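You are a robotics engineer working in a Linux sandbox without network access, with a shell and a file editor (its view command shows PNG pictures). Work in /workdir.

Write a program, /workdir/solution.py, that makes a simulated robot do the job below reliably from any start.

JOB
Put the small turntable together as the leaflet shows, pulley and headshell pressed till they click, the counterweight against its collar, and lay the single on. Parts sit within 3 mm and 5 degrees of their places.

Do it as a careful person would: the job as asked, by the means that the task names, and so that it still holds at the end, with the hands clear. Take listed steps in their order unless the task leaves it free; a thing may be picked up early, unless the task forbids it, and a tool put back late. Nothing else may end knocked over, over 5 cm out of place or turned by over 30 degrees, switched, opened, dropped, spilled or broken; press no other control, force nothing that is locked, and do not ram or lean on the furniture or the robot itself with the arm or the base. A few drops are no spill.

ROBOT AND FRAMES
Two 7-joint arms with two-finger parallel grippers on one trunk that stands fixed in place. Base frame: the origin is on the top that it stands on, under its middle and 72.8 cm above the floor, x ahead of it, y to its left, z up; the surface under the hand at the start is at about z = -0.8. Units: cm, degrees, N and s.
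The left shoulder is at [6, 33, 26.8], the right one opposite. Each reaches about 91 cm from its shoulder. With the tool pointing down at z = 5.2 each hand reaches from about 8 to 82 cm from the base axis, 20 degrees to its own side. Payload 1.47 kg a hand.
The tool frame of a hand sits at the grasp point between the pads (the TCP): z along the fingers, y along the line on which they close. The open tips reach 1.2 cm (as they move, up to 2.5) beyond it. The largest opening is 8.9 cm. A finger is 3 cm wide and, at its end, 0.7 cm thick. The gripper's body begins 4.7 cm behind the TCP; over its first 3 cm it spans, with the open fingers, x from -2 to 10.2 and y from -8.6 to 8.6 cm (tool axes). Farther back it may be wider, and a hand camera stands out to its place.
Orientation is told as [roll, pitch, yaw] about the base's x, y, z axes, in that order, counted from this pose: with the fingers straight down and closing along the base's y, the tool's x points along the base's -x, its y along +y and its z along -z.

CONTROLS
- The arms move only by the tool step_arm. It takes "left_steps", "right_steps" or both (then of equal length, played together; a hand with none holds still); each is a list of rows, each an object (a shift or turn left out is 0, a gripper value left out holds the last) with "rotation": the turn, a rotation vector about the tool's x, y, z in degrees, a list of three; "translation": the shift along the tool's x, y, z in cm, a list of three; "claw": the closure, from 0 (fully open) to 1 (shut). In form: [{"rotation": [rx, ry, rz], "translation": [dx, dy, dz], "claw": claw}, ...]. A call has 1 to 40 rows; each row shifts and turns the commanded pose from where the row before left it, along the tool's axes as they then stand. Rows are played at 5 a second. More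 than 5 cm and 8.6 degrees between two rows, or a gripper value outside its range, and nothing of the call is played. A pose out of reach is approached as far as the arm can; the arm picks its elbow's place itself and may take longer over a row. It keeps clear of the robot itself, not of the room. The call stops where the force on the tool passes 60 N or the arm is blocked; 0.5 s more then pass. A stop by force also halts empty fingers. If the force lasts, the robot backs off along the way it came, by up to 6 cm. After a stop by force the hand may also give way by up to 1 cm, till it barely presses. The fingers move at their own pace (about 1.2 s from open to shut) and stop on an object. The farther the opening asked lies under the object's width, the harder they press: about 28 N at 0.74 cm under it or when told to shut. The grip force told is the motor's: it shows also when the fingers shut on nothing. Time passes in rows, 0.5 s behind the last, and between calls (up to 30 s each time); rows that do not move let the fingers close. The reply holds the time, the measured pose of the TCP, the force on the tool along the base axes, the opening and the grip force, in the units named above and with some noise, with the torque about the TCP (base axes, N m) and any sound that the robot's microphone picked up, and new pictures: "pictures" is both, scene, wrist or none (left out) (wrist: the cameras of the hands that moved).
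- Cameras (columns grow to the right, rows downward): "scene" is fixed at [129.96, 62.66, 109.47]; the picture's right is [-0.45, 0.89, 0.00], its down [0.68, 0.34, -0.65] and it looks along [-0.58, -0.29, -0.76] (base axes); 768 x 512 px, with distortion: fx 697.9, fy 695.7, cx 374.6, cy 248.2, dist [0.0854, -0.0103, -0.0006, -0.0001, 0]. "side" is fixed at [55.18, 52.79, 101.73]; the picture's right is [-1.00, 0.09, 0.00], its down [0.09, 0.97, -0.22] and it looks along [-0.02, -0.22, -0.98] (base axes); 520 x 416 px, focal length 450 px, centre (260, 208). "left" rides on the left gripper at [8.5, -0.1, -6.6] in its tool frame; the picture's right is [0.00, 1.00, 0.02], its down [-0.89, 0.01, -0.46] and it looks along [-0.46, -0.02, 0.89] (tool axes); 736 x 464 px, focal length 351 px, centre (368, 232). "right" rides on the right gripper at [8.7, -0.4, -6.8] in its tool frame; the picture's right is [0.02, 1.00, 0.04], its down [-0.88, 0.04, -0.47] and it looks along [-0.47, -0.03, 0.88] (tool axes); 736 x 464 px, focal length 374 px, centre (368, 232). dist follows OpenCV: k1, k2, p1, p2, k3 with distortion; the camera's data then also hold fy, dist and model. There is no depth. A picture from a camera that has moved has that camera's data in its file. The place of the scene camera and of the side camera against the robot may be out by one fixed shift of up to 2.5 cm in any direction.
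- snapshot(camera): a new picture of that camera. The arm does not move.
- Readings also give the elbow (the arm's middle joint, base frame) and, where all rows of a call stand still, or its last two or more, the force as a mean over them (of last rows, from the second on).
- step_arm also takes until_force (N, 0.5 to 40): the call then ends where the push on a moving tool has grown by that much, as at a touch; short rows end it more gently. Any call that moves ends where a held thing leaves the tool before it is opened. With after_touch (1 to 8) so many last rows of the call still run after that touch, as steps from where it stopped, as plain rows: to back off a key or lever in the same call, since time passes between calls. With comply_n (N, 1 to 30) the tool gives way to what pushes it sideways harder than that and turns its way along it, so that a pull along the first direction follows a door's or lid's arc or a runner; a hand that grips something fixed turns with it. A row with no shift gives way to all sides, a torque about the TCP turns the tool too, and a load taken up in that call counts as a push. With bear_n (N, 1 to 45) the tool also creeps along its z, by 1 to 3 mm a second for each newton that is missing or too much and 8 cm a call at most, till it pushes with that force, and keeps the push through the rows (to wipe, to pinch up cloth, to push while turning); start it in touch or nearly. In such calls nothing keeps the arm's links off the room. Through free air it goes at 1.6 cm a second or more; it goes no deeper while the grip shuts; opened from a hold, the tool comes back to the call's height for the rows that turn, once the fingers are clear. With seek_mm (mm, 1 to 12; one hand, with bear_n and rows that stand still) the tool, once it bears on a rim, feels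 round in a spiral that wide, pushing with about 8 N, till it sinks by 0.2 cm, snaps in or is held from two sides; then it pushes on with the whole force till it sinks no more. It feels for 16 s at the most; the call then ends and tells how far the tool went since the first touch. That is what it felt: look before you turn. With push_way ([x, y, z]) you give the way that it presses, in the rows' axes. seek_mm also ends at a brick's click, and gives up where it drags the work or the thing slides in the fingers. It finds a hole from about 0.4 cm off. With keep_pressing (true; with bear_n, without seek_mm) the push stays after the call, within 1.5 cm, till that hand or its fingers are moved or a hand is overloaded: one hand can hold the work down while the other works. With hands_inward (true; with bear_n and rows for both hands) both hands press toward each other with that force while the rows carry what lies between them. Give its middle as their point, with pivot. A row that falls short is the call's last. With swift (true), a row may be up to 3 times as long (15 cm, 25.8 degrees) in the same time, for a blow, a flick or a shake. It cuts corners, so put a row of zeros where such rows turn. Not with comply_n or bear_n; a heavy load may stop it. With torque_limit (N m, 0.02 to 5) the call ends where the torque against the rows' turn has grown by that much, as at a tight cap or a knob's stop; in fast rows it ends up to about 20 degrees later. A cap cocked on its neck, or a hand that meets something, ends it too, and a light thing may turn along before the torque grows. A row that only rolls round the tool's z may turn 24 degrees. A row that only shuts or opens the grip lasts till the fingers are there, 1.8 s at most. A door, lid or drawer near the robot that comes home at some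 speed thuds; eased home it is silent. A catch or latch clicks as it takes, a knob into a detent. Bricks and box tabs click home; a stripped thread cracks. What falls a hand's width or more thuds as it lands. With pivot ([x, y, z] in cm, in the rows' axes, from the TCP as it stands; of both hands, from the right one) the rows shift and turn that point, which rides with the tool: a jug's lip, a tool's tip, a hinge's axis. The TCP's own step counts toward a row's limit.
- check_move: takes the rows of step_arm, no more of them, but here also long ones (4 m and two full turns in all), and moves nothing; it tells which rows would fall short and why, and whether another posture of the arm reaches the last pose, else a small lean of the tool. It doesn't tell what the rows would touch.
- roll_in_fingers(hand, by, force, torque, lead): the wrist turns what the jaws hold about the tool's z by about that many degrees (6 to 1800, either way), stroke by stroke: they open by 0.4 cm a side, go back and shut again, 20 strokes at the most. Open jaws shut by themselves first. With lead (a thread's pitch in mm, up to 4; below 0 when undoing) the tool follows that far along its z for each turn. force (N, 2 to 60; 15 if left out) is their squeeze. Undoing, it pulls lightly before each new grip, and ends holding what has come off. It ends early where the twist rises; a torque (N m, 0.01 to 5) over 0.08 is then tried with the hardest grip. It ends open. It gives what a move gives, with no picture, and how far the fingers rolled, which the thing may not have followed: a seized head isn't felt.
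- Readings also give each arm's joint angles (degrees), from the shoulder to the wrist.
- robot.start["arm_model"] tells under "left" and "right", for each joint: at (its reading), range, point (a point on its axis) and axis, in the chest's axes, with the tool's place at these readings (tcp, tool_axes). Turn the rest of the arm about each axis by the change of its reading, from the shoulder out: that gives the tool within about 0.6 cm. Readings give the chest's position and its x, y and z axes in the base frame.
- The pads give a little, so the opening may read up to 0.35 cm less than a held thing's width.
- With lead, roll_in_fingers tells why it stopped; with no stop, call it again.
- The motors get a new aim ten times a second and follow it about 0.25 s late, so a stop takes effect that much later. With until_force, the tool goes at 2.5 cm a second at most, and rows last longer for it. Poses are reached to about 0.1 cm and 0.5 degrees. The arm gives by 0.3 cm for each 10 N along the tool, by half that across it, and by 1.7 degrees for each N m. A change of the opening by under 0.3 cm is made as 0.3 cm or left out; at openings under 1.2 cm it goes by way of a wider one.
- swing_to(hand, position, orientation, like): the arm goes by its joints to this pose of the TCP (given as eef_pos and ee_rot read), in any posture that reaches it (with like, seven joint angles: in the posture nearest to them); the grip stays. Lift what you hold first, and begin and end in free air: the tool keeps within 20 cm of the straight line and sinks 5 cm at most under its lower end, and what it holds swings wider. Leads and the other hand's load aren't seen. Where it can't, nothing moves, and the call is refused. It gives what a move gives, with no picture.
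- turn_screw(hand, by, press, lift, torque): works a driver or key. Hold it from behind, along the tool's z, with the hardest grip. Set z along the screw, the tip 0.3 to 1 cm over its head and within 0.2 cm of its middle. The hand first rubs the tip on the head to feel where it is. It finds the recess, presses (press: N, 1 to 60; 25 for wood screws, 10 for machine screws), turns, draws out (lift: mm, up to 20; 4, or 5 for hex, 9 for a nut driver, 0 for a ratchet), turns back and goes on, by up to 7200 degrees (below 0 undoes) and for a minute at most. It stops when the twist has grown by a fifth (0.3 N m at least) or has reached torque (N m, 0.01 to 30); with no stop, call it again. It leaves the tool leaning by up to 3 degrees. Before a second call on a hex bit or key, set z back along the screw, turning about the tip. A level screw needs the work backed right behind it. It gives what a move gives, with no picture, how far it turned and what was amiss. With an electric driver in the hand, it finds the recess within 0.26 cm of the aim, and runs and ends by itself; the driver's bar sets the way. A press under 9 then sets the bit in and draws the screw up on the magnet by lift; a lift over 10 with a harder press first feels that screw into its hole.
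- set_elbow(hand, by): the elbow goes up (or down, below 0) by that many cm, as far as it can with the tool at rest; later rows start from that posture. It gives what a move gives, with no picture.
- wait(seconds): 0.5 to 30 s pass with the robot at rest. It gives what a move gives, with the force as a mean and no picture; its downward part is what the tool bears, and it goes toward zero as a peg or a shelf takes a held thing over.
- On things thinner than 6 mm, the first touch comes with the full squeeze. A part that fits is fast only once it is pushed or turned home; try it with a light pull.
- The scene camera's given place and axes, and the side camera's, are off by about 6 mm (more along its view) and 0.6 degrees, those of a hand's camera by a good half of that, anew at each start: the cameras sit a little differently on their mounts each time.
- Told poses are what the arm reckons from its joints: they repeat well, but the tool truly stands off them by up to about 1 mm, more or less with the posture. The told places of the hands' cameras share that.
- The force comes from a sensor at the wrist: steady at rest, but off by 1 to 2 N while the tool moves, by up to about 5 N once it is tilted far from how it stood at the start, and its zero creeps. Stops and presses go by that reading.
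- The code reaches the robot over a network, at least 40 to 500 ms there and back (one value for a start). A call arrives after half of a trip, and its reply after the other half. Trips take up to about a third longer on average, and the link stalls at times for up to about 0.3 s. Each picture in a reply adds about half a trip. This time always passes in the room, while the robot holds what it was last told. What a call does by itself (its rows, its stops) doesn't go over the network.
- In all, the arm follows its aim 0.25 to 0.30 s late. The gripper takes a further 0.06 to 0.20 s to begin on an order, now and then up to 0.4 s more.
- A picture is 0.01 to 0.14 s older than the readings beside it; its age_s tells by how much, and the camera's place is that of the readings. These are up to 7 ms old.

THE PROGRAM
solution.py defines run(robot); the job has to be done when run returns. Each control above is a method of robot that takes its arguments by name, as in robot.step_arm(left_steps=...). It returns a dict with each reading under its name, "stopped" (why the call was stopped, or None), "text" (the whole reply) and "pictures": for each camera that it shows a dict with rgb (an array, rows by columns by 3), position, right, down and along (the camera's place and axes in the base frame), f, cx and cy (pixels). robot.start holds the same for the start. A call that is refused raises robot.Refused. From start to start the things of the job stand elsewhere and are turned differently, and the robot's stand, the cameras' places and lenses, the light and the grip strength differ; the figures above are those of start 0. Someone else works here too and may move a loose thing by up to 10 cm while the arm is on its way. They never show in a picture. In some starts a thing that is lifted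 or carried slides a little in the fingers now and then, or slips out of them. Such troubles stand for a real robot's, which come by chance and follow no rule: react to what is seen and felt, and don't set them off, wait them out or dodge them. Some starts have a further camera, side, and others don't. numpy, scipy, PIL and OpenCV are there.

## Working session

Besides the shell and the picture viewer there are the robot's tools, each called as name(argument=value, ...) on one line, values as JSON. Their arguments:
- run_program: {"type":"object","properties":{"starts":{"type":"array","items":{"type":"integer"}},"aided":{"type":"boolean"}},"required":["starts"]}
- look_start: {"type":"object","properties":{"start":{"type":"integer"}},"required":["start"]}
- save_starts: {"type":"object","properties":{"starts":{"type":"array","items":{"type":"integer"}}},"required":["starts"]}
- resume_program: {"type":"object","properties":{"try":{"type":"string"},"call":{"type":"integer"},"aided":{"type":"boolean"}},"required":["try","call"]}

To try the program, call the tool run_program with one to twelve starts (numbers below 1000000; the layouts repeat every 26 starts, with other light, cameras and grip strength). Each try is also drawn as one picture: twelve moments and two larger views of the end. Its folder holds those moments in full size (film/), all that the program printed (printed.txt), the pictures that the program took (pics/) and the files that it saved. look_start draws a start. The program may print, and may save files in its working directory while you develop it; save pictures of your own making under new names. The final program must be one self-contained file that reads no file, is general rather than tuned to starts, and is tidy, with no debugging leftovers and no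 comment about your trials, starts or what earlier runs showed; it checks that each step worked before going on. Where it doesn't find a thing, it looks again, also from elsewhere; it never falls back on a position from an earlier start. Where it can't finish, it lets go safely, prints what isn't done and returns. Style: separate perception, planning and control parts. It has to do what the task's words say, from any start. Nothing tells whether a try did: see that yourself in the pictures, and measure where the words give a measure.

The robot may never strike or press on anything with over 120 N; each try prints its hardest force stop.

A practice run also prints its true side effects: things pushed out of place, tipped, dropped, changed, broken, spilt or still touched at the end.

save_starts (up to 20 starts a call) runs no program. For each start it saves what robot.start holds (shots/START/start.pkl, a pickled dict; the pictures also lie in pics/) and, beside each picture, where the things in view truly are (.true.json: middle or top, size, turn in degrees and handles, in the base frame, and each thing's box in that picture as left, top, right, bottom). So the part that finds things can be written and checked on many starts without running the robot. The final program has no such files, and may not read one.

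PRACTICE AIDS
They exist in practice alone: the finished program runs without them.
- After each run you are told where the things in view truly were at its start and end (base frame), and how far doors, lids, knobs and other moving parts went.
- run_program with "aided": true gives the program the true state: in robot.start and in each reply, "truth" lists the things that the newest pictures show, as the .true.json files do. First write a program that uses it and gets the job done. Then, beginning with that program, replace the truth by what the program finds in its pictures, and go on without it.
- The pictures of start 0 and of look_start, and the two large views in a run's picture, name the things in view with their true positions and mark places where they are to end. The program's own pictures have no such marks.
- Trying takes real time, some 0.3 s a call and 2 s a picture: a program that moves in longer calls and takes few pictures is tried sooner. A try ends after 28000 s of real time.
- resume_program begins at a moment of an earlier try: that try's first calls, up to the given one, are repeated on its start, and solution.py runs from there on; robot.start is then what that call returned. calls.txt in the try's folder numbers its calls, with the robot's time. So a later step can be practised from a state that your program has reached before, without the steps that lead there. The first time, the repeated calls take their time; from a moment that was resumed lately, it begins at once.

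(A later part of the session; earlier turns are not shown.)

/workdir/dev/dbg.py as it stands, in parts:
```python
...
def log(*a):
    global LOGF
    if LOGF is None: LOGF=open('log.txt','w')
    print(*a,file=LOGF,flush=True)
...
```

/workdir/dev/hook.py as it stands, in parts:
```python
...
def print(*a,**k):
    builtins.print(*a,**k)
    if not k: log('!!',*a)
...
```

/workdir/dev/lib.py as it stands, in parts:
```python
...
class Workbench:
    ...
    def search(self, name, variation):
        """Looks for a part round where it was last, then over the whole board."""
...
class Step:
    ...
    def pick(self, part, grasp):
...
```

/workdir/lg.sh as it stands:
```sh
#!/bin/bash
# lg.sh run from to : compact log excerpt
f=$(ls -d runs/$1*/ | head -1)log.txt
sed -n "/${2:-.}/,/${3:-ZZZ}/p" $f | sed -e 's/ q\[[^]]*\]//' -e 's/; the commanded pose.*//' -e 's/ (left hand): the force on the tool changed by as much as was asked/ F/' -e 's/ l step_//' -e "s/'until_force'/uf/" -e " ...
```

View /tmp/v.png

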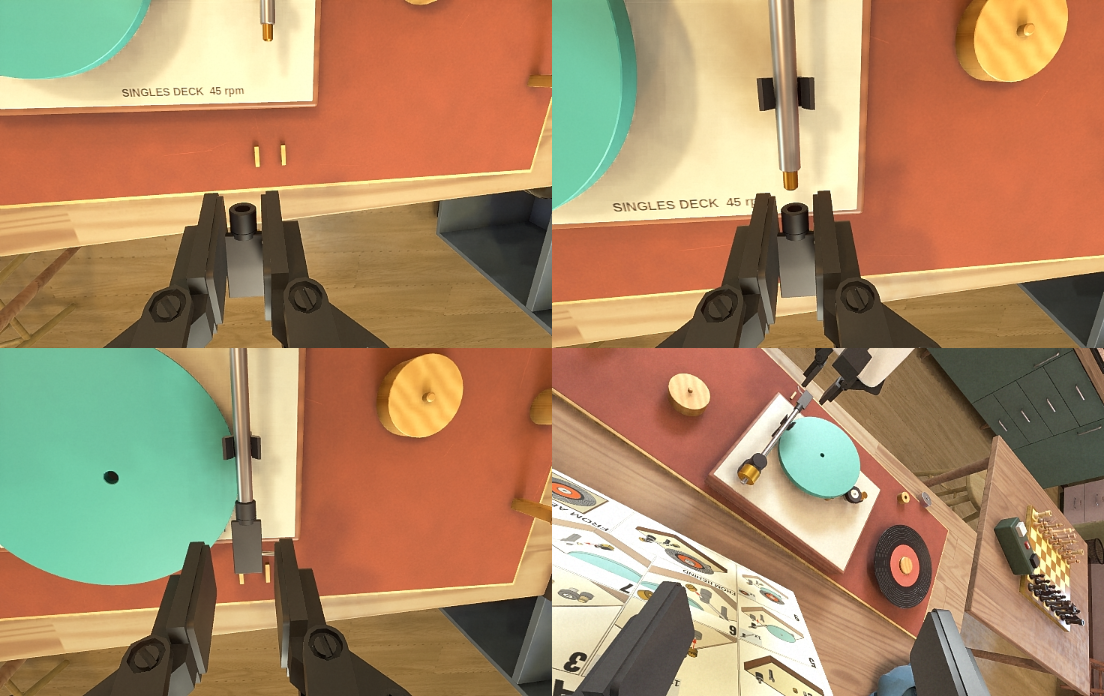

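```bash
cd /workdir && free -m | head -2; sed -n '249,253p' runs/033_start59/calls.txt | cut -c1-150; cp solution.py /tmp/sol_keep.py; cat > solution.py <<'EOF'
def run(robot):
    f=open('log.txt','w')
    robot.snapshot(camera='scene')
    for i in range(40):
        o=robot.wait(seconds=1)
        T={t['name']:t for t in o['truth']}
        print(o['clock'],o['right_contact_force'],o['right_eef_pos'],[(T[n]['centre'],T[n]['yaw'],T[n]['tilt']) for n in ('platter hub','teal platter','idler wheel') if n in T],'thud' in o['text'],file=f,flush=True)
EOF
```

```text
               total        used        free      shared  buff/cache   available
Mem:            3984         413        3392          13         406        3570
249 417.9 s step_arm
250 418.9 s step_arm
251 426.5 s step_arm
252 457.2 s step_arm
253 458.7 s step_arm
```

resume_program(try="033_start59", call=251, aided=true)

```text
start 59: the program ran to its end; ended at 489 s after 41 calls; force stops 0; side effects: deck hub on the floor; deck plinth is still touched; deck shell is still touched; picture: runs/034_start59/film.png
truly, at the start (base frame, cm): turntable plinth middle [56.4, 17.7, 4.9], turned 178.0 degrees; idler wheel middle [57.0, 37.1, 0.2], turned 79.0 degrees; platter hub middle [63.9, 31.5, 2.6], turned -123.0 degrees; teal platter middle [33.6, 18.0, 2.7], turned -138.0 degrees; tone arm middle [21.7, 23.0, 4.1], turned 179.0 degrees; counterweight middle [47.1, 32.8, 1.2], turned 179.0 degrees; centre adaptor middle [85.4, 37.3, 0.3], turned -103.0 degrees; vinyl single middle [83.6, 17.4, 2.6], turned 14.0 degrees; motor pulley middle [50.3, 31.9, 0.7], turned 150.0 degrees; headshell middle [38.1, 31.4, 1.1], turned 115.0 degrees; leaflet middle [44.0, -9.8, 12.4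], turned -176.0 degrees; red work board middle [57.9, 21.5, 2.4], turned 179.0 degrees
truly, at the end (base frame, cm): turntable plinth middle [56.4, 17.6, 4.9], turned 178.0 degrees; idler wheel middle [63.4, 19.8, 6.5], turned -13.0 degrees; platter hub middle [93.9, 91.2, -70.8], turned 56.0 degrees; teal platter middle [54.9, 21.8, 6.0], turned -93.0 degrees; tone arm middle [46.9, 15.6, 8.3], turned 178.0 degrees; counterweight middle [46.6, 9.2, 9.2], turned 178.0 degrees; centre adaptor middle [85.4, 37.3, 0.3], turned -103.0 degrees; vinyl single middle [83.7, 17.3, 2.6], turned 14.0 degrees; motor pulley middle [65.3, 21.0, 6.3], turned -166.0 degrees; headshell middle [46.5, 25.1, 9.2], turned 178.0 degrees; red work board middle [57.9, 21.4, 2.4], turned 179.0 degrees; leaflet middle [44.0, -9.8, 12.4], turned -176.0 degrees; grey work board middle [75.2, -14.0, -19.7], turned -177.0 degrees
```

```bash
cd /workdir && awk 'NR%2==1' runs/034*/log.txt | tr -d ' ' | cut -c1-190
```

```text
428.1[-3.4,-2.6,36.2][54.29,9.2,6.61][([59.9,17.5,6.8],-172.0,0),([59.9,17.5,7.8],-148.0,0),([63.4,19.8,6.4],5.0,0)]False
431.2[-3.5,-2.5,36.3][54.3,9.19,6.61][([59.9,17.5,6.8],-172.0,0),([59.9,17.5,7.8],-148.0,0),([63.4,19.8,6.4],5.0,0)]False
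434.3[-3.4,-2.8,36.1][54.3,9.19,6.61][([59.9,17.5,6.8],-172.0,0),([59.9,17.5,7.8],-148.0,0),([63.4,19.8,6.4],5.0,0)]False
437.4[-3.4,-2.5,36.1][54.31,9.19,6.61][([59.9,17.5,6.8],-172.0,0),([59.9,17.5,7.8],-148.0,0),([63.4,19.8,6.4],5.0,0)]False
440.6[-3.2,-2.8,36.2][54.31,9.18,6.61][([59.9,17.5,6.8],-172.0,0),([59.9,17.5,7.8],-148.0,0),([63.4,19.8,6.4],5.0,0)]False
443.7[-3.2,-2.3,36.0][54.32,9.18,6.61][([88.4,81.3,-70.8],-29.0,138),([54.9,21.8,6.0],-93.0,10),([63.4,19.8,6.5],-13.0,5)]True
446.8[-3.3,-2.6,35.9][54.32,9.18,6.61][([93.9,91.2,-70.8],56.0,138),([54.9,21.8,6.0],-93.0,10),([63.4,19.8,6.5],-13.0,5)]False
449.9[-3.1,-2.6,35.8][54.33,9.18,6.61][([93.9,91.2,-70.8],56.0,138),([54.9,21.8,6.0],-93.0,10),([63.4,19.8,6.5],-13.0,5)]False
453.0[-3.0,-2.6,35.9][54.33,9.18,6.61][([93.9,91.2,-70.8],56.0,138),([54.9,21.8,6.0],-93.0,10),([63.4,19.8,6.5],-13.0,5)]False
456.1[-2.9,-2.8,35.9][54.33,9.17,6.61][([93.9,91.2,-70.8],56.0,138),([54.9,21.8,6.0],-93.0,10),([63.4,19.8,6.5],-13.0,5)]False
459.2[-2.9,-2.5,36.1][54.34,9.17,6.61][([93.9,91.2,-70.8],56.0,138),([54.9,21.8,6.0],-93.0,10),([63.4,19.8,6.5],-13.0,5)]False
462.3[-3.1,-2.6,36.2][54.34,9.17,6.61][([93.9,91.2,-70.8],56.0,138),([54.9,21.8,6.0],-93.0,10),([63.4,19.8,6.5],-13.0,5)]False
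465.4[-2.8,-2.7,35.8][54.35,9.17,6.64][([93.9,91.2,-70.8],56.0,138),([54.9,21.8,6.0],-93.0,10),([63.4,19.8,6.5],-13.0,5)]False
468.5[-2.8,-2.9,35.8][54.35,9.16,6.64][([93.9,91.2,-70.8],56.0,138),([54.9,21.8,6.0],-93.0,10),([63.4,19.8,6.5],-13.0,5)]False
471.6[-2.8,-3.0,35.8][54.35,9.16,6.64][([93.9,91.2,-70.8],56.0,138),([54.9,21.8,6.0],-93.0,10),([63.4,19.8,6.5],-13.0,5)]False
474.7[-2.6,-2.6,35.9][54.36,9.16,6.64][([93.9,91.2,-70.8],56.0,138),([54.9,21.8,6.0],-93.0,10),([63.4,19.8,6.5],-13.0,5)]False
477.9[-2.6,-2.8,36.0][54.36,9.16,6.64][([93.9,91.2,-70.8],56.0,138),([54.9,21.8,6.0],-93.0,10),([63.4,19.8,6.5],-13.0,5)]False
480.9[-2.8,-2.6,35.7][54.36,9.16,6.64][([93.9,91.2,-70.8],56.0,138),([54.9,21.8,6.0],-93.0,10),([63.4,19.8,6.5],-13.0,5)]False
484.1[-2.6,-2.8,35.8][54.37,9.16,6.64][([93.9,91.2,-70.8],56.0,138),([54.9,21.8,6.0],-93.0,10),([63.4,19.8,6.5],-13.0,5)]False
487.2[-2.5,-2.5,35.9][54.37,9.15,6.64][([93.9,91.2,-70.8],56.0,138),([54.9,21.8,6.0],-93.0,10),([63.4,19.8,6.5],-13.0,5)]False
```

```bash
cd /workdir && for r in runs/033*; do echo "$r $(awk '/^-- offer/{p=$3} /^-- let_go/{p="L"$3} /^-- take/{p=""} /^best_fit/{ if(p!="" && ($3=="hub"||$3=="tone"||$3=="plinth") && (p~/adaptor|counterw|headshell/)) printf "%s:%s=%s ", substr(p,1,3),substr($3,1,1),$2}' $r/log.txt)"; done | cut -c1-330; echo; for r in runs/033*; do echo "$r $(grep -h "^sits: True" $r/log.txt | sed 's/sits: True //' | tr -d '\n' | tr -s ' ')"; done | cut -c1-250
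```

```text
runs/033_start31 cou:p=0.87 cou:p=0.75 cou:t=0.77 Lco:p=0.81 Lco:t=0.81 hea:p=0.79 hea:p=0.75 hea:t=0.79 Lhe:p=0.80 Lhe:t=0.81 ada:p=0.77 ada:p=0.71 ada:h=0.64 
runs/033_start53 cou:p=0.74 cou:p=0.63 cou:t=0.67 Lco:p=0.74 Lco:t=0.72 hea:p=0.61 hea:p=0.59 hea:t=0.71 Lhe:p=0.78 Lhe:t=0.74 ada:p=0.70 ada:p=0.65 ada:h=0.70 
runs/033_start54 cou:p=0.76 cou:p=0.72 cou:t=0.71 Lco:p=0.73 Lco:t=0.62 hea:p=0.84 hea:p=0.75 hea:t=0.80 Lhe:p=0.87 Lhe:t=0.86 ada:p=0.69 ada:p=0.69 ada:h=0.64 
runs/033_start55 cou:p=0.82 cou:p=0.82 cou:t=0.79 Lco:p=0.81 Lco:t=0.85 hea:p=0.85 hea:p=0.82 hea:t=0.76 Lhe:p=0.82 Lhe:t=0.87 ada:p=0.73 ada:p=0.76 ada:h=0.81 
runs/033_start56 cou:p=0.80 cou:p=0.69 cou:t=0.74 Lco:p=0.77 Lco:t=0.78 hea:p=0.84 hea:p=0.74 hea:t=0.69 hea:p=0.87 hea:p=0.74 hea:t=0.69 
runs/033_start58 cou:p=0.84 cou:p=0.79 cou:t=0.79 Lco:p=0.85 Lco:t=0.86 hea:p=0.83 hea:p=0.71 hea:t=0.78 Lhe:p=0.75 Lhe:t=0.89 ada:p=0.71 ada:p=0.70 ada:h=0.55 
runs/033_start59 cou:p=0.81 cou:p=0.77 cou:t=0.79 Lco:p=0.82 Lco:t=0.84 hea:p=0.83 hea:p=0.79 hea:t=0.78 Lhe:p=0.35 Lhe:p=0.54 ada:p=0.55 ada:p=0.52 ada:h=0.00 
runs/033_start60 cou:p=0.87 cou:p=0.77 cou:t=0.77 Lco:p=0.78 Lco:t=0.81 hea:p=0.86 hea:p=0.70 hea:t=0.56 hea:p=0.84 hea:p=0.73 hea:t=0.70 Lhe:p=0.74 Lhe:t=0.73 ada:p=0.74 ada:p=0.68 ada:h=0.66 
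runs/033_start61 
runs/033_start62 cou:p=0.82 cou:p=0.76 cou:t=0.70 Lco:p=0.79 Lco:t=0.80 hea:p=0.77 hea:p=0.76 hea:t=0.73 Lhe:p=0.78 Lhe:t=0.72 ada:p=0.74 ada:p=0.78 ada:h=0.79 
runs/033_start63 cou:p=0.81 cou:p=0.78 cou:t=0.72 Lco:p=0.86 Lco:t=0.85 hea:p=0.83 hea:p=0.70 hea:t=0.71 Lhe:p=0.77 Lhe:t=0.87 ada:p=0.66 ada:p=0.65 ada:h=0.69 
runs/033_start64 

runs/033_start31 [0.06 0.04] [0.03 0.03] [0.03 0.03] [0.12 0.06] [0.02 0.06] [-0.09 0.01] [-0.01 0.03] [-0.04 0.05] [0.05 0.06] [0.02 0.13] [-0.03 0.02] [0.03 0. ] [-0.03 0.08] [-0.01 0.07] 
runs/033_start53 [-0.05 0.07] [-0.05 0.07] [0.05 0.05] [0.07 0.04] [-0.16 0.12] [-0. 0.02] [0.07 0.01] [0.11 0.07] [-0.05 0.04] [-0.07 0.02] [0.01 0.05] [0.06 0.07] [-0.06 0.09] 
runs/033_start54 [0.04 0.01] [-0. 0.02] [0.06 0.05] [0.11 0.04] [-0.07 0.03] [0.04 0.05] [0.12 0.07] [0.07 0.05] [-0.01 0.06] [-0. 0.04] [-0.01 0.01] [0.05 0.08] [-0.04 0.02] 
runs/033_start55 [0.09 0.03] [-0.03 0.01] [0.03 0.03] [0.1 0.01] [-0.07 0.07] [-0.01 0.01] [0.04 0.03] [0.06 0.06] [0.07 0.08] [-0.02 0.05] [0.01 0.04] [0.01 0.03] [0.03 0.04] 
runs/033_start56 [-0. 0.01] [-0.08 0.08] [0.07 0. ] [-0.02 0.07] [-0.21 0.02] [0.08 0.07] 
runs/033_start58 [0.1 0.01] [-0.01 0.04] [0.12 0.02] [0.12 0.04] [-0.09 0.07] [0.06 0.04] [0.06 0.15] [0.11 0.13] [0.02 0.11] [-0.02 0.05] [0.05 0.04] [-0. 0.09] [-0.02 0.08] 
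runs/033_start59 [0.03 0.05] [0.04 0.02] [0.09 0.03] [0.14 0.06] [-0.12 0.07] [-0.07 0.11] [0.03 0.08] [0.03 0.08] [-0.28 0.05] 
runs/033_start60 [-0.01 0.04] [-0.03 0.06] [0.01 0.03] [0.1 0.05] [-0.13 0.09] [0.08 0.03] [0.12 0.12] [0.1 0.11] [-0.02 0.13] [-0.04 0.04] [0.03 0.07] [0.04 0.01] [-0.01 0.07] 
runs/033_start61 [0.2 0.02] [-0.05 0.09] [0.09 0.01] [0.07 0.02] [-0.14 0.06] 
runs/033_start62 [0.07 0.07] [-0.02 0.04] [0.07 0.04] [0.05 0.05] [-0.08 0.04] [-0.01 0.03] [0.04 0.12] [0.1 0.09] [-0.07 0.2 ] [-0.08 0.05] [0.03 0.02] [0.02 0.15] [0.03 0.04] 
runs/033_start63 [0.06 0.05] [-0.02 0.01] [0.11 0.03] [0.09 0.03] [-0.14 0.03] [0.01 0.01] [0.11 0.08] [0.08 0.03] [-0.02 0.08] [-0.1 0.08] [0.18 0.11] [0.05 0.03] [0.01 0.02] 
runs/033_start64 [0.01 0.01] [0.05 0.03] [0.1 0.03] [-0.08 0.14] 
```

```bash
cd /workdir && W=150 ./lg.sh 033_start60 "offer headshell" "did not go on" | awk '{print} /did not go on/{exit}' | grep -v "^-- measure" | awk '/^  #[0-9]+ [0-9.]+ [12]  p/{c++; if(c>3)next} {print}' | head -60
```

```text
-- offer headshell @232
  ~ headshell [38.9, 27.3, 5.6] -> [43.8, 23.1, 15.3] -171.0 91
  #233 488.4 8  p[44.55,22.54,17.19] r[-0.1,16.0,98.9] F[0.7,0.0,0.3] w1.61 
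best_fit: 0.80 headshell [43.75 23.13 15.17] tilt 1.0 yaw 98.9 ERR [-0.05  0.03 -0.13] (tilt 91 yaw -171.0) 
wide_fit: 0.83 headshell [43.74 23.19 15.05] tilt 1.2 yaw 98.8 ERR [-0.06  0.09 -0.25] (tilt 91 yaw -171.0) 
measure_load: headshell [43.75 23.13 15.17] tilt 1.0 yaw 98.9 ERR [-0.05  0.03 -0.13] (tilt 91 yaw -171.0) | held [-1.6  -0.    1.27] [ 0.26  0.   -0.
best_fit: 0.86 plinth [56.94 10.09  5.23] tilt 0.2 yaw -170.8 ERR [ 0.04 -0.01 -0.17] (tilt 0 yaw -171.0) 
  ~ headshell [43.8, 23.1, 15.3] -> [45.6, 17.1, 9.1] -171.0 91
  #235 491.4 5  p[46.36,16.56,10.93] r[-0.2,16.0,98.8] F[0.8,-0.1,0.6] w1.61 
best_fit: 0.77 headshell [45.52 17.13  8.91] tilt 1.0 yaw 98.9 ERR [ 0.02  0.03 -0.09] (tilt 91 yaw -171.0) 
wide_fit: 0.80 headshell [45.53 17.18  8.84] tilt 0.5 yaw 98.1 ERR [ 0.03  0.08 -0.16] (tilt 91 yaw -171.0) 
measure_load: headshell [45.52 17.13  8.91] tilt 1.0 yaw 98.9 ERR [ 0.02  0.03 -0.09] (tilt 91 yaw -171.0) | held [-1.59  0.05  1.27] [ 0.26 -0.   -0.
best_fit: 0.70 plinth [56.93 10.08  5.22] tilt 0.2 yaw -170.8 ERR [ 0.03 -0.02 -0.18] (tilt 0 yaw -171.0) 
best_fit: 0.56 tone arm [47.92  6.35  8.45] tilt 0.8 yaw 98.9 ERR [ 0.02 -0.05 -0.35] (tilt 90 yaw -171.0) 
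  ~ headshell [45.5, 17.1, 9.0] -> [45.7, 16.5, 9.2] -171.0 91
  #237 494.1 2  p[46.47,15.94,11.02] r[-0.2,16.0,98.8] F[0.5,-0.3,0.5] w1.61 
-- push_home headshell @237
  #238 495.7 3  p[46.46,15.97,11.0] r[-0.2,16.0,98.9] F[0.5,-0.2,0.5] w1.61 
  #239 496.9 1  p[46.46,15.97,11.0] r[-0.2,16.0,98.9] F[0.5,-0.3,0.6] w1.61 
  #240 498.4 1  p[46.46,15.97,11.0] r[-0.2,16.0,98.9] F[0.5,-0.2,0.5] w1.56 
to_go: 1.13 
  ~ headshell [45.7, 16.5, 9.2] -> [45.7, 16.2, 9.2] -171.0 91
  #243 503.0 15 {uf: 4} p[46.51,15.66,11.09] r[-0.6,15.8,98.7] F[0.8,0.7,0.2] w1.56 stopped in row 7 F
  ~ headshell [45.7, 16.2, 9.2] -> [45.7, 16.5, 9.1] -171.0 91
to_go: 1.12 
  ~ headshell [45.7, 16.5, 9.1] -> [45.7, 16.2, 9.0] -171.0 91
  #245 506.6 15 {uf: 4} p[46.48,15.67,10.9] r[0.0,15.6,98.8] F[0.6,0.5,0.8] w1.56 stopped in row 8 F
  ~ headshell [45.7, 16.2, 9.0] -> [45.5, 16.5, 9.2] -171.0 91
to_go: 1.14 
  ~ headshell [45.6, 16.5, 9.2] -> [45.7, 16.2, 9.3] -171.0 91
  #248 511.1 15 {uf: 4} p[46.44,15.68,11.16] r[-0.2,16.0,98.7] F[0.7,0.5,0.5] w1.56 stopped in row 7 F
  ~ headshell [45.7, 16.2, 9.3] -> [45.7, 16.5, 9.2] -171.0 91
to_go: 1.17 
  ~ headshell [45.8, 16.6, 9.2] -> [45.8, 16.2, 9.2] -171.0 91
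  #252 517.0 16 {uf: 4} p[46.61,15.69,11.1] r[-0.2,16.0,99.2] F[0.6,0.2,0.6] w1.56 stopped in row 7 F
  ~ headshell [45.8, 16.2, 9.2] -> [45.7, 16.6, 9.4] -171.0 91
to_go: 1.12 
  ~ headshell [45.6, 16.5, 9.3] -> [45.7, 16.2, 9.3] -171.0 91
  #258 525.1 15 {uf: 4} p[46.48,15.67,11.21] r[0.1,15.9,98.8] F[0.8,0.4,0.5] w1.56 stopped in row 7 F
  ~ headshell [45.7, 16.2, 9.3] -> [45.8, 16.5, 9.0] -171.0 91
to_go: 1.11 
  ~ headshell [45.8, 16.5, 9.1] -> [45.9, 16.2, 9.0] -171.0 91
  #261 530.2 15 {uf: 4} p[46.7,15.71,10.9] r[-0.3,15.7,98.7] F[0.6,0.4,0.6] w1.56 stopped in row 8 F
  ~ headshell [45.9, 16.2, 9.0] -> [45.5, 16.4, 9.1] -171.0 92
to_go: 1.12 
  ~ headshell [45.5, 16.5, 9.1] -> [45.5, 16.2, 9.0] -171.0 91
  #266 537.4 15 {uf: 4} p[46.32,15.65,10.93] r[0.1,15.9,98.8] F[0.6,0.3,0.6] w1.56 stopped in row 8 F
  ~ headshell [45.5, 16.2, 9.0] -> [45.6, 17.1, 9.1] -171.0 91
  #267 539.4 5  p[46.34,16.59,11.0] r[-0.4,15.7,98.7] F[0.5,-0.2,0.3] w1.56 
!! headshell: it did not go on
```

```bash
cd /workdir && W=150 ./lg.sh 033_start56 "offer headshell" | grep -v "^-- measure" | grep -v '^  #[0-9]* [0-9.]* [0-9]*  p\|r step_' | head -50
```

```text
-- offer headshell @210
  ~ headshell [37.5, 32.8, 5.6] -> [41.5, 29.7, 13.2] -81.0 91
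  #212 356.7 l swing 0  p[42.26,30.52,14.78] r[0.2,0.4,-171.9] F[0.7,0.3,0.1] w1.56 
  ~ headshell [41.5, 29.7, 13.3] -> [45.2, 29.8, 18.1] -169.0 91
best_fit: 0.55 headshell [45.2  29.97 17.98] tilt 0.6 yaw 100.7 ERR [-0.    0.17 -0.12] (tilt 91 yaw -169.0) 
wide_fit: 0.75 headshell [45.18 30.02 17.99] tilt 1.3 yaw 100.9 ERR [-0.02  0.22 -0.11] (tilt 91 yaw -169.0) 
measure_load: headshell [45.18 30.02 17.99] tilt 1.3 yaw 100.9 ERR [-0.02  0.22 -0.11] (tilt 91 yaw -169.0) | held [-1.56  0.04  1.26] [ 0.03 -0.   -1
best_fit: 0.84 plinth [56.71 17.76  5.5 ] tilt 0.7 yaw -169.1 ERR [ 0.01 -0.04  0.1 ] (tilt 0 yaw -169.0) 
  ~ headshell [45.2, 29.8, 18.1] -> [45.1, 24.3, 9.5] -170.0 93
best_fit: 0.73 headshell [45.04 24.5   9.29] tilt 0.7 yaw 100.7 ERR [-0.06  0.1  -0.21] (tilt 93 yaw -170.0) 
wide_fit: 0.74 headshell [45.04 24.45  9.34] tilt 1.2 yaw 101.0 ERR [-0.06  0.05 -0.16] (tilt 93 yaw -170.0) 
measure_load: headshell [45.04 24.5   9.29] tilt 0.7 yaw 100.7 ERR [-0.06  0.1  -0.21] (tilt 93 yaw -170.0) | held [-1.55  0.03  1.28] [ 0.03 -0.   -1
best_fit: 0.74 plinth [56.72 17.76  5.52] tilt 0.7 yaw -169.2 ERR [ 0.02 -0.04  0.12] (tilt 0 yaw -169.0) 
best_fit: 0.69 tone arm [47.81 13.85  8.8 ] tilt 0.3 yaw 100.6 ERR [ 0.01 -0.05 -0.  ] (tilt 90 yaw -170.0) 
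  ~ headshell [45.1, 24.4, 9.5] -> [45.3, 23.8, 9.9] -170.0 92
-- push_home headshell @220
to_go: 1.11 
  #223 372.8 15 {uf: 4} p[46.1,22.92,11.31] r[-0.1,1.6,100.3] F[0.4,0.9,0.1] w1.56 stopped in row 6 F
to_go: 1.10 
  #225 375.8 15 {uf: 4} p[46.2,22.9,11.15] r[0.3,1.8,100.4] F[0.6,0.3,-0.2] w1.56 stopped in row 6 F
  ~ headshell [45.3, 23.6, 9.6] -> [45.1, 23.7, 9.8] -170.0 92
to_go: 1.11 
  #227 378.9 15 {uf: 4} p[46.0,22.9,11.32] r[-0.1,1.6,100.4] F[0.6,1.5,0.1] w1.56 stopped in row 7 F
  ~ headshell [45.1, 23.6, 9.8] -> [45.4, 23.8, 9.8] -170.0 92
to_go: 1.14 
  #229 381.9 15 {uf: 4} p[46.24,22.94,11.35] r[-0.1,1.6,100.4] F[0.6,1.5,0.0] w1.56 stopped in row 6 F
to_go: 1.05 
  #231 385.0 15 {uf: 4} p[46.1,22.92,11.47] r[-0.1,1.6,100.4] F[0.1,0.8,0.0] w1.56 stopped in row 7 F
  ~ headshell [45.3, 23.6, 9.9] -> [45.4, 23.7, 9.6] -170.0 92
to_go: 1.05 
  #233 388.3 14 {uf: 4} p[46.32,22.93,11.09] r[-0.1,1.6,100.4] F[0.3,1.0,-0.1] w1.56 stopped in row 6 F
  ~ headshell [45.5, 23.6, 9.6] -> [45.1, 23.7, 9.7] -170.0 92
to_go: 1.12 
  #238 394.5 15 {uf: 4} p[45.96,22.88,11.15] r[-0.2,2.0,100.4] F[0.5,1.4,0.3] w1.56 stopped in row 7 F
  ~ headshell [45.1, 23.6, 9.6] -> [45.1, 24.4, 9.8] -170.0 92
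!! headshell: it did not go on
==== -- attempt 1 headshell @239
  #240 399.0 l wait 0 {'seconds': 2} p[46.0,23.71,11.26] r[0.0,1.5,100.4] F[0.5,0.3,-0.4] w1.56 
sits: False  
-- offer headshell @241
  ~ headshell [45.1, 24.4, 9.8] -> [45.2, 30.1, 18.3] -170.0 92
best_fit: 0.74 headshell [45.22 30.27 18.15] tilt 0.8 yaw 100.6 ERR [ 0.02  0.17 -0.15] (tilt 92 yaw -170.0) 
wide_fit: 0.71 headshell [45.21 30.29 18.15] tilt 1.2 yaw 100.7 ERR [ 0.01  0.19 -0.15] (tilt 92 yaw -170.0) 
measure_load: headshell [45.22 30.27 18.15] tilt 0.8 yaw 100.6 ERR [ 0.02  0.17 -0.15] (tilt 92 yaw -170.0) | held [-1.57 -0.02  1.24] [ 0.03 -0.   -1
best_fit: 0.87 plinth [56.74 17.73  5.48] tilt 0.8 yaw -169.1 ERR [ 0.04 -0.07  0.08] (tilt 0 yaw -169.0) 
  ~ headshell [45.2, 30.1, 18.3] -> [45.1, 24.3, 9.8] -170.0 92
best_fit: 0.77 headshell [45.07 24.56  9.63] tilt 0.8 yaw 100.4 ERR [-0.03  0.16 -0.17] (tilt 92 yaw -170.0) 
wide_fit: 0.78 headshell [45.07 24.52  9.67] tilt 0.7 yaw 100.6 ERR [-0.03  0.12 -0.13] (tilt 92 yaw -170.0) 
measure_load: headshell [45.07 24.56  9.63] tilt 0.8 yaw 100.4 ERR [-0.03  0.16 -0.17] (tilt 92 yaw -170.0) | held [-1.58 -0.    1.21] [ 0.03 -0.   -1
best_fit: 0.74 plinth [56.73 17.73  5.54] tilt 0.8 yaw -169.1 ERR [ 0.03 -0.07  0.14] (tilt 0 yaw -169.0) 
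```

```bash
cd /workdir && cat > dev/dz.py <<'EOF'
import re,glob,sys,numpy as np
part=sys.argv[1]
for d in sorted(glob.glob('runs/*')):
    if d[5:8]<(sys.argv[2] if len(sys.argv)>2 else '016'): continue
    try: L=open(d+'/log.txt').read().split('\n')
    except: continue
    on=False;pick=None;o=[];prev=None;stage=''
    for l in L:
        if l.startswith('-- ') and not l.startswith('-- meas'): on=part in l;stage=l.split()[1]
        m=re.search(r'#\d+ [\d.]+ l step_ (\d+) (.*?) ?p\[(.*?)\] r\[(.*?)\].* w([\d.]+)',l)
        if not(m and on): continue
        p=np.array(eval(m[3]));r=eval(m[4])
        if stage=='take' and m[1]=='3' and not m[2]: pick=p;o.append('| pick(%.0f,%.0f)'%r[:2])
        if stage=='push_home' and 'until' in m[2] and pick is not None and int(m[1])>8:
            o.append('%.2f>%.2f%s'%(prev[2]-pick[2],p[2]-pick[2],'OK' if np.linalg.norm((p-prev)[:2])>.6 else 'x'))
        prev=p
    if o: print(d[5:],' '.join(o))
EOF
python3 dev/dz.py headshell; python3 dev/dz.py counterw
```

```text
016_start10 | pick(0,15) 8.07>7.98OK
016_start5 | pick(0,-15) 7.98>8.00OK
016_start7 | pick(0,0) 7.94>7.96OK
016_start9 | pick(0,-15) 7.94>7.84x 7.82>7.73x 7.96>7.96x 7.93>7.89x 8.09>8.03OK
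021_start27 | pick(0,0) | pick(0,0) | pick(-14,17)
022_start27 | pick(0,-0) | pick(0,-0) | pick(-14,18)
022_start28 | pick(0,-15) | pick(0,-15) | pick(0,-15)
022_start31 | pick(0,-15) | pick(0,-15) | pick(0,-15) | pick(-13,17)
022_start35 | pick(-0,-15) | pick(-0,-15)
023_start27 | pick(-0,0) 8.21>8.15x 8.11>8.01OK
025_start28 | pick(-0,-15) | pick(-0,-15) | pick(0,0) 7.97>7.98x 7.84>7.79x 8.02>8.04OK
027_start52 | pick(0,-0) 7.99>8.00OK
028_start26 | pick(-0,-0) 7.88>7.99OK
033_start31 | pick(0,-15) 8.06>8.03OK
033_start53 | pick(0,15) 8.12>8.02OK
033_start54 | pick(0,-0) | pick(0,0) 8.11>8.02OK
033_start55 | pick(-0,30) 8.09>8.05OK
033_start56 | pick(-0,-0) 8.21>8.23x 8.08>8.07x 8.25>8.24x 8.22>8.27x 8.39>8.39x 8.07>8.01x 8.08>8.07x 8.18>8.19x 8.08>8.10OK
033_start58 | pick(-0,30) 7.89>7.87x 7.79>7.76x 7.96>7.91x 7.96>7.97OK
033_start59 | pick(-0,15) 8.00>7.96OK
033_start60 | pick(0,15) 7.64>7.68x 7.55>7.49x 7.66>7.75x 7.72>7.69x 7.79>7.80x 7.54>7.49x 7.52>7.52x 7.94>7.94OK
033_start62 | pick(0,30) 8.03>8.03OK
033_start63 | pick(0,0) 7.98>7.98OK
016_start10 | pick(0,-0) 7.92>7.92OK
016_start3 | pick(-0,-0)
016_start5 | pick(-0,0) 7.86>7.88x 7.75>7.68x 7.94>7.83x 7.97>7.97OK
016_start7 | pick(-0,0) 7.95>8.00OK
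016_start9 | pick(0,-0) 7.96>7.97OK
023_start27 | pick(0,0) 7.88>7.93OK
025_start28 | pick(-0,-0) | pick(-0,-0) | pick(0,0) | pick(0,0) 7.58>7.69OK
027_start52 | pick(-0,0) 7.93>7.98OK
028_start26 | pick(-0,0) 7.98>7.97OK
033_start31 | pick(0,0) 7.91>7.91OK
033_start53 | pick(0,-0) 7.87>7.91OK
033_start54 | pick(-0,-0) 7.72>7.69x 7.65>7.65x 7.82>7.79OK
033_start55 | pick(-0,-0) 7.95>7.96OK
033_start56 | pick(-0,-15) 7.98>8.03OK
033_start58 | pick(-0,-15) 8.03>8.06OK
033_start59 | pick(-0,0) 7.88>7.92x 7.75>7.79x 7.93>7.99OK
033_start60 | pick(-0,-15) | pick(-0,-15) 8.00>8.12OK
033_start61 | pick(0,0)
033_start62 | pick(0,0) 7.96>7.92OK
033_start63 | pick(0,0) 7.95>8.04OK
```

```bash
cd /workdir && W=200 ./lg.sh 033_start60 "take tone arm" "attempt 0 counterw" | grep -v "^-- measure\|^wide_fit\|^best_fit.*tone" | sed -n '14,75p'; grep -n "def lowest" -A4 src/*.py; grep -n "def floor_under" -A14 src/*.py
```

```text
  #153 273.5 10 {uf: 7} p[22.33,13.46,6.02] r[-0.1,10.0,-94.7] F[0.2,-0.1,-0.3] w3.41 
  #154 275.0 1  p[22.33,13.45,6.03] r[-0.1,10.0,-94.7] F[0.3,-0.2,-0.1] w2.21 
  #155 276.4 3  p[22.33,13.45,6.03] r[-0.1,10.0,-94.7] F[0.3,-0.1,-0.1] w2.21 
  ~ tone arm [22.7, 17.3, 4.6] -> [22.7, 17.4, 8.6] 175.0 90
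  #156 278.5 7  p[22.31,13.52,10.07] r[-0.1,10.0,-94.7] F[0.2,0.0,-0.7] w2.21 
-- offer tone arm @156
  ~ tone arm [22.7, 17.4, 8.6] -> [49.6, 3.9, 19.1] -171.0 90
  #157 281.6 11  p[50.19,0.12,20.62] r[0.0,9.8,-80.2] F[0.1,0.2,-1.1] w2.21 
measure_load: tone arm [49.51  3.97 19.04] tilt 0.3 yaw 99.1 ERR [ 0.01 -0.03 -0.16] (tilt 90 yaw -171.0) | held [-0.35 -0.06  1.53] [ 0.17 -0.   -0.98] 
best_fit: 0.82 plinth [57.36 10.01  5.22] tilt 0.1 yaw -170.2 ERR [ 0.06  0.01 -0.18] (tilt 0 yaw -170.0) 
  ~ tone arm [49.5, 4.0, 19.2] -> [48.5, 6.2, 11.6] -170.0 90
  #159 284.9 4  p[49.16,2.41,13.12] r[-0.2,10.0,-79.4] F[0.1,0.1,-0.4] w2.21 
measure_load: tone arm [48.43  6.26 11.53] tilt 0.0 yaw 100.0 ERR [ 0.03  0.06 -0.07] (tilt 90 yaw -170.0) | held [-0.35 -0.05  1.55] [ 0.17 -0.   -0.98] 
best_fit: 0.79 plinth [57.35 10.01  5.25] tilt 0.2 yaw -170.2 ERR [ 0.05  0.01 -0.15] (tilt 0 yaw -170.0) 
  ~ tone arm [48.4, 6.2, 11.6] -> [48.4, 6.2, 10.9] -170.0 90
  #161 288.1 2  p[49.14,2.42,12.36] r[-0.2,10.0,-79.4] F[0.3,0.2,-0.8] w2.21 
  #162 289.3 1  p[49.05,2.33,12.46] r[-0.4,10.4,-80.0] F[0.0,0.1,-0.7] w2.21 
  #163 290.4 1  p[49.09,2.34,12.5] r[-0.1,9.9,-79.4] F[0.3,0.2,-0.7] w2.21 
-- push_home tone arm @163
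  #164 292.0 3  p[49.07,2.35,12.47] r[-0.2,10.0,-79.4] F[0.3,0.1,-0.7] w2.21 
to_go: 2.25 
  ~ tone arm [48.3, 6.1, 11.0] -> [48.4, 6.1, 10.5] -170.0 90
  #165 295.1 26 {uf: 4} p[49.05,2.35,11.97] r[-0.2,10.0,-79.4] F[0.1,0.3,-0.8] w2.21 stopped in row 9 F
to_go: 1.75 
  ~ plinth [57.3, 10.0, 5.4] -> [56.9, 10.1, 5.4] -171.0 0
  ~ idler [63.7, 13.5, 6.9] -> [63.4, 13.5, 6.9] -30.0 0
  ~ hub [60.8, 10.6, 7.3] -> [60.4, 10.6, 7.3] -124.0 0
  ~ platter [60.8, 10.6, 8.3] -> [60.4, 10.7, 8.3] -97.0 0
  ~ tone arm [48.4, 6.1, 10.5] -> [47.9, 6.4, 8.8] -171.0 90
  ~ pulley [65.3, 15.1, 6.8] -> [65.0, 15.1, 6.8] -175.0 0
  ~ board [58.7, 12.9, 2.8] -> [58.5, 13.1, 2.8] 175.0 0
  #166 313.6 5 {'bear_n': 8,'seek_mm': 3} p[48.57,2.56,10.18] r[-0.2,9.7,-81.7] F[-3.3,-1.6,7.8] w2.21 the left tool went since the first touch: [-0.49, 0.22, -0.03]
to_go: -0.05 
  #167 316.0 3 {uf: 4} p[48.58,2.57,10.19] r[-0.2,9.6,-81.4] F[-0.7,-2.0,-0.1] w2.21 stopped in row 3 F
to_go: -0.04 
  ~ tone arm [47.9, 6.4, 8.7] -> [48.4, 6.4, 11.8] -169.0 89
  #168 318.6 8  p[49.14,2.55,13.16] r[-0.5,10.5,-79.4] F[0.2,0.3,-0.8] w2.21 
!! tone arm: it did not go on
==== -- attempt 1 tone arm @168
  #169 321.5 l wait 0 {'seconds': 2} p[49.14,2.55,13.14] r[-0.5,10.5,-79.4] F[0.2,0.2,-0.8] w2.21 
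sits: False  
-- offer tone arm @170
  ~ tone arm [48.3, 6.4, 11.8] -> [49.0, 4.2, 19.3] -169.0 89
  #171 324.2 4  p[49.74,0.34,20.63] r[-0.6,10.9,-80.0] F[0.4,0.2,-0.6] w2.21 
measure_load: tone arm [49.    4.23 19.12] tilt 1.3 yaw 100.7 ERR [ 0.    0.03 -0.18] (tilt 89 yaw -169.0) | held [-0.34  0.01  1.56] [ 0.17 -0.   -0.99] 
best_fit: 0.82 plinth [56.95 10.12  5.23] tilt 0.2 yaw -170.8 ERR [ 0.05  0.02 -0.17] (tilt 0 yaw -171.0) 
  ~ tone arm [49.0, 4.2, 19.3] -> [47.9, 6.5, 11.7] -170.0 89
  #173 327.6 4  p[48.62,2.63,13.11] r[-0.5,10.5,-80.9] F[0.2,0.1,-0.4] w2.21 
measure_load: tone arm [47.96  6.5  11.58] tilt 0.8 yaw 99.7 ERR [-0.04  0.   -0.22] (tilt 89 yaw -170.0) | held [-0.36  0.02  1.54] [ 0.17 -0.   -0.99] 
best_fit: 0.83 plinth [56.95 10.11  5.25] tilt 0.3 yaw -170.8 ERR [ 0.05  0.01 -0.15] (tilt 0 yaw -171.0) 
  ~ tone arm [48.0, 6.5, 11.8] -> [47.9, 6.6, 11.1] -170.0 89
  #175 331.1 2  p[48.59,2.73,12.42] r[-0.5,10.5,-80.9] F[0.4,0.3,-0.5] w2.21 
  #176 332.6 1  p[48.58,2.59,12.47] r[-0.2,10.0,-81.4] F[0.2,0.1,-0.7] w2.21 
  #177 333.8 1  p[48.57,2.58,12.33] r[-0.2,10.1,-81.4] F[0.1,0.3,-0.4] w2.21 
  #178 334.9 1  p[48.49,2.51,12.42] r[-0.2,10.0,-81.4] F[0.5,0.2,-0.6] w2.21 
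  #179 336.0 1  p[48.65,2.51,12.39] r[-0.2,10.1,-81.4] F[0.2,0.2,-0.2] w2.21 
-- push_home tone arm @179
  #180 337.6 3  p[48.65,2.5,12.4] r[-0.2,10.0,-81.4] F[0.3,0.1,-0.3] w2.21 
to_go: 2.19 
  ~ tone arm [48.0, 6.3, 11.0] -> [47.9, 6.3, 8.8] -171.0 90
  #181 343.7 26 {uf: 4} p[48.57,2.5,10.19] r[-0.2,10.0,-81.4] F[-0.3,0.7,0.2] w2.21 stopped in row 26 F
to_go: -0.02 
src/32_parts.py:127:def lowest(body):
src/32_parts.py-128-    return carry(body.frame, skin(body.solids))[:, 2].min()
src/32_parts.py-129-
src/32_parts.py-130-
src/32_parts.py-131-def laid(name, rotation, spot, floor):
src/32_parts.py:24:def floor_under(points, bodies):
src/32_parts.py-25-    """The height and the paint of whatever lies under each point."""
src/32_parts.py-26-    eye = points.mean(0) + 2000 * Z
src/32_parts.py-27-    rays = unit(points - eye)
src/32_parts.py-28-    depth, paints = cast(eye, rays, bodies)
src/32_parts.py-29-    return eye[2] + np.minimum(depth, 2100) * rays[:, 2], paints
src/32_parts.py-30-
src/32_parts.py-31-
src/32_parts.py-32-def ramp(value, none, full):
src/32_parts.py-33-    return np.clip((value - none) / (full - none), 0, 1)
src/32_parts.py-34-
src/32_parts.py-35-
src/32_parts.py-36-def likeness(paint, rgb, deck):
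src/32_parts.py-37-    """How much colours look like a paint, in a camera that shows the deck with the given hues."""
src/32_parts.py-38-    red, yellow, light = np.moveaxis(hues(rgb) - np.float32(deck), -1, 0)
```

```bash
cd /workdir && W=170 ./lg.sh 033_start31 "offer idler" "does not sit" | awk '{print} /does not sit/{exit}' | grep -v "^-- measure" | tail -28
```

```text
-- push_home idler @90
  #91 150.4 3  p[65.74,13.99,10.53] r[0.2,0.0,-158.6] F[-0.3,0.3,-0.8] w2.95 
to_go: 1.45 
  ~ idler [65.7, 14.0, 8.4] -> [65.7, 14.0, 7.9] 46.0 0
  #92 153.1 19 {uf: 4} p[65.73,13.98,10.03] r[0.2,0.0,-158.6] F[-0.4,0.1,-0.9] w2.95 stopped in row 10 F
to_go: 0.95 
  ~ plinth [58.5, 12.6, 5.4] -> [58.4, 13.0, 5.4] 172.0 0
  ~ idler [65.7, 14.0, 7.9] -> [65.6, 14.4, 6.9] 46.0 0
  ~ hub [83.4, 32.2, 3.1] -> [83.3, 32.6, 3.1] 179.0 0
  ~ platter [35.5, 12.8, 3.2] -> [35.4, 13.1, 3.2] 128.0 0
  ~ tone arm [23.3, 17.1, 4.6] -> [23.2, 17.4, 4.6] -178.0 90
  ~ counterweight [48.2, 28.3, 1.7] -> [48.1, 28.6, 1.7] -178.0 90
  ~ adaptor [69.2, 29.0, 1.2] -> [69.1, 29.3, 1.2] 153.0 0
  ~ single [85.5, 14.7, 3.1] -> [85.4, 15.1, 3.1] 2.0 0
  ~ pulley [67.7, 15.0, 6.8] -> [67.6, 15.4, 6.8] -133.0 0
  ~ headshell [39.1, 30.3, 1.6] -> [39.0, 30.6, 1.6] 84.0 90
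  ~ board [59.5, 17.5, 2.9] -> [59.4, 17.8, 2.9] -178.0 0
  #93 170.9 5 {'bear_n': 8,'seek_mm': 3} p[65.61,14.37,9.04] r[0.7,0.4,-158.8] F[-0.7,-3.5,8.1] w2.95 the left tool went since the first touch: [-0.16, 0.42, 0.0]
to_go: -0.04 
  #94 172.2 3 {uf: 4} p[65.61,14.37,9.04] r[0.7,0.3,-158.8] F[-1.7,-3.2,9.6] w2.95 
to_go: -0.04 
  #95 173.0 1  p[65.61,14.37,9.04] r[0.7,0.3,-158.8] F[-0.8,-3.4,8.1] w2.95 
-- let_go idler @95
  #96 174.7 1  p[65.61,14.37,9.03] r[0.7,0.3,-158.8] F[-0.5,0.0,-0.5] w3.96 
  #97 176.7 7  p[65.42,14.8,12.38] r[0.3,0.1,-158.8] F[-0.2,0.4,-0.6] w3.96 
wide_fit: 0.89 idler [65.57 14.35  6.91] tilt 0.7 yaw 171.6 ERR [-0.03 -0.05  0.01] (tilt 0 yaw 46.0) 
sits: False [-0.02  0.39] 
!! idler: it does not sit
```

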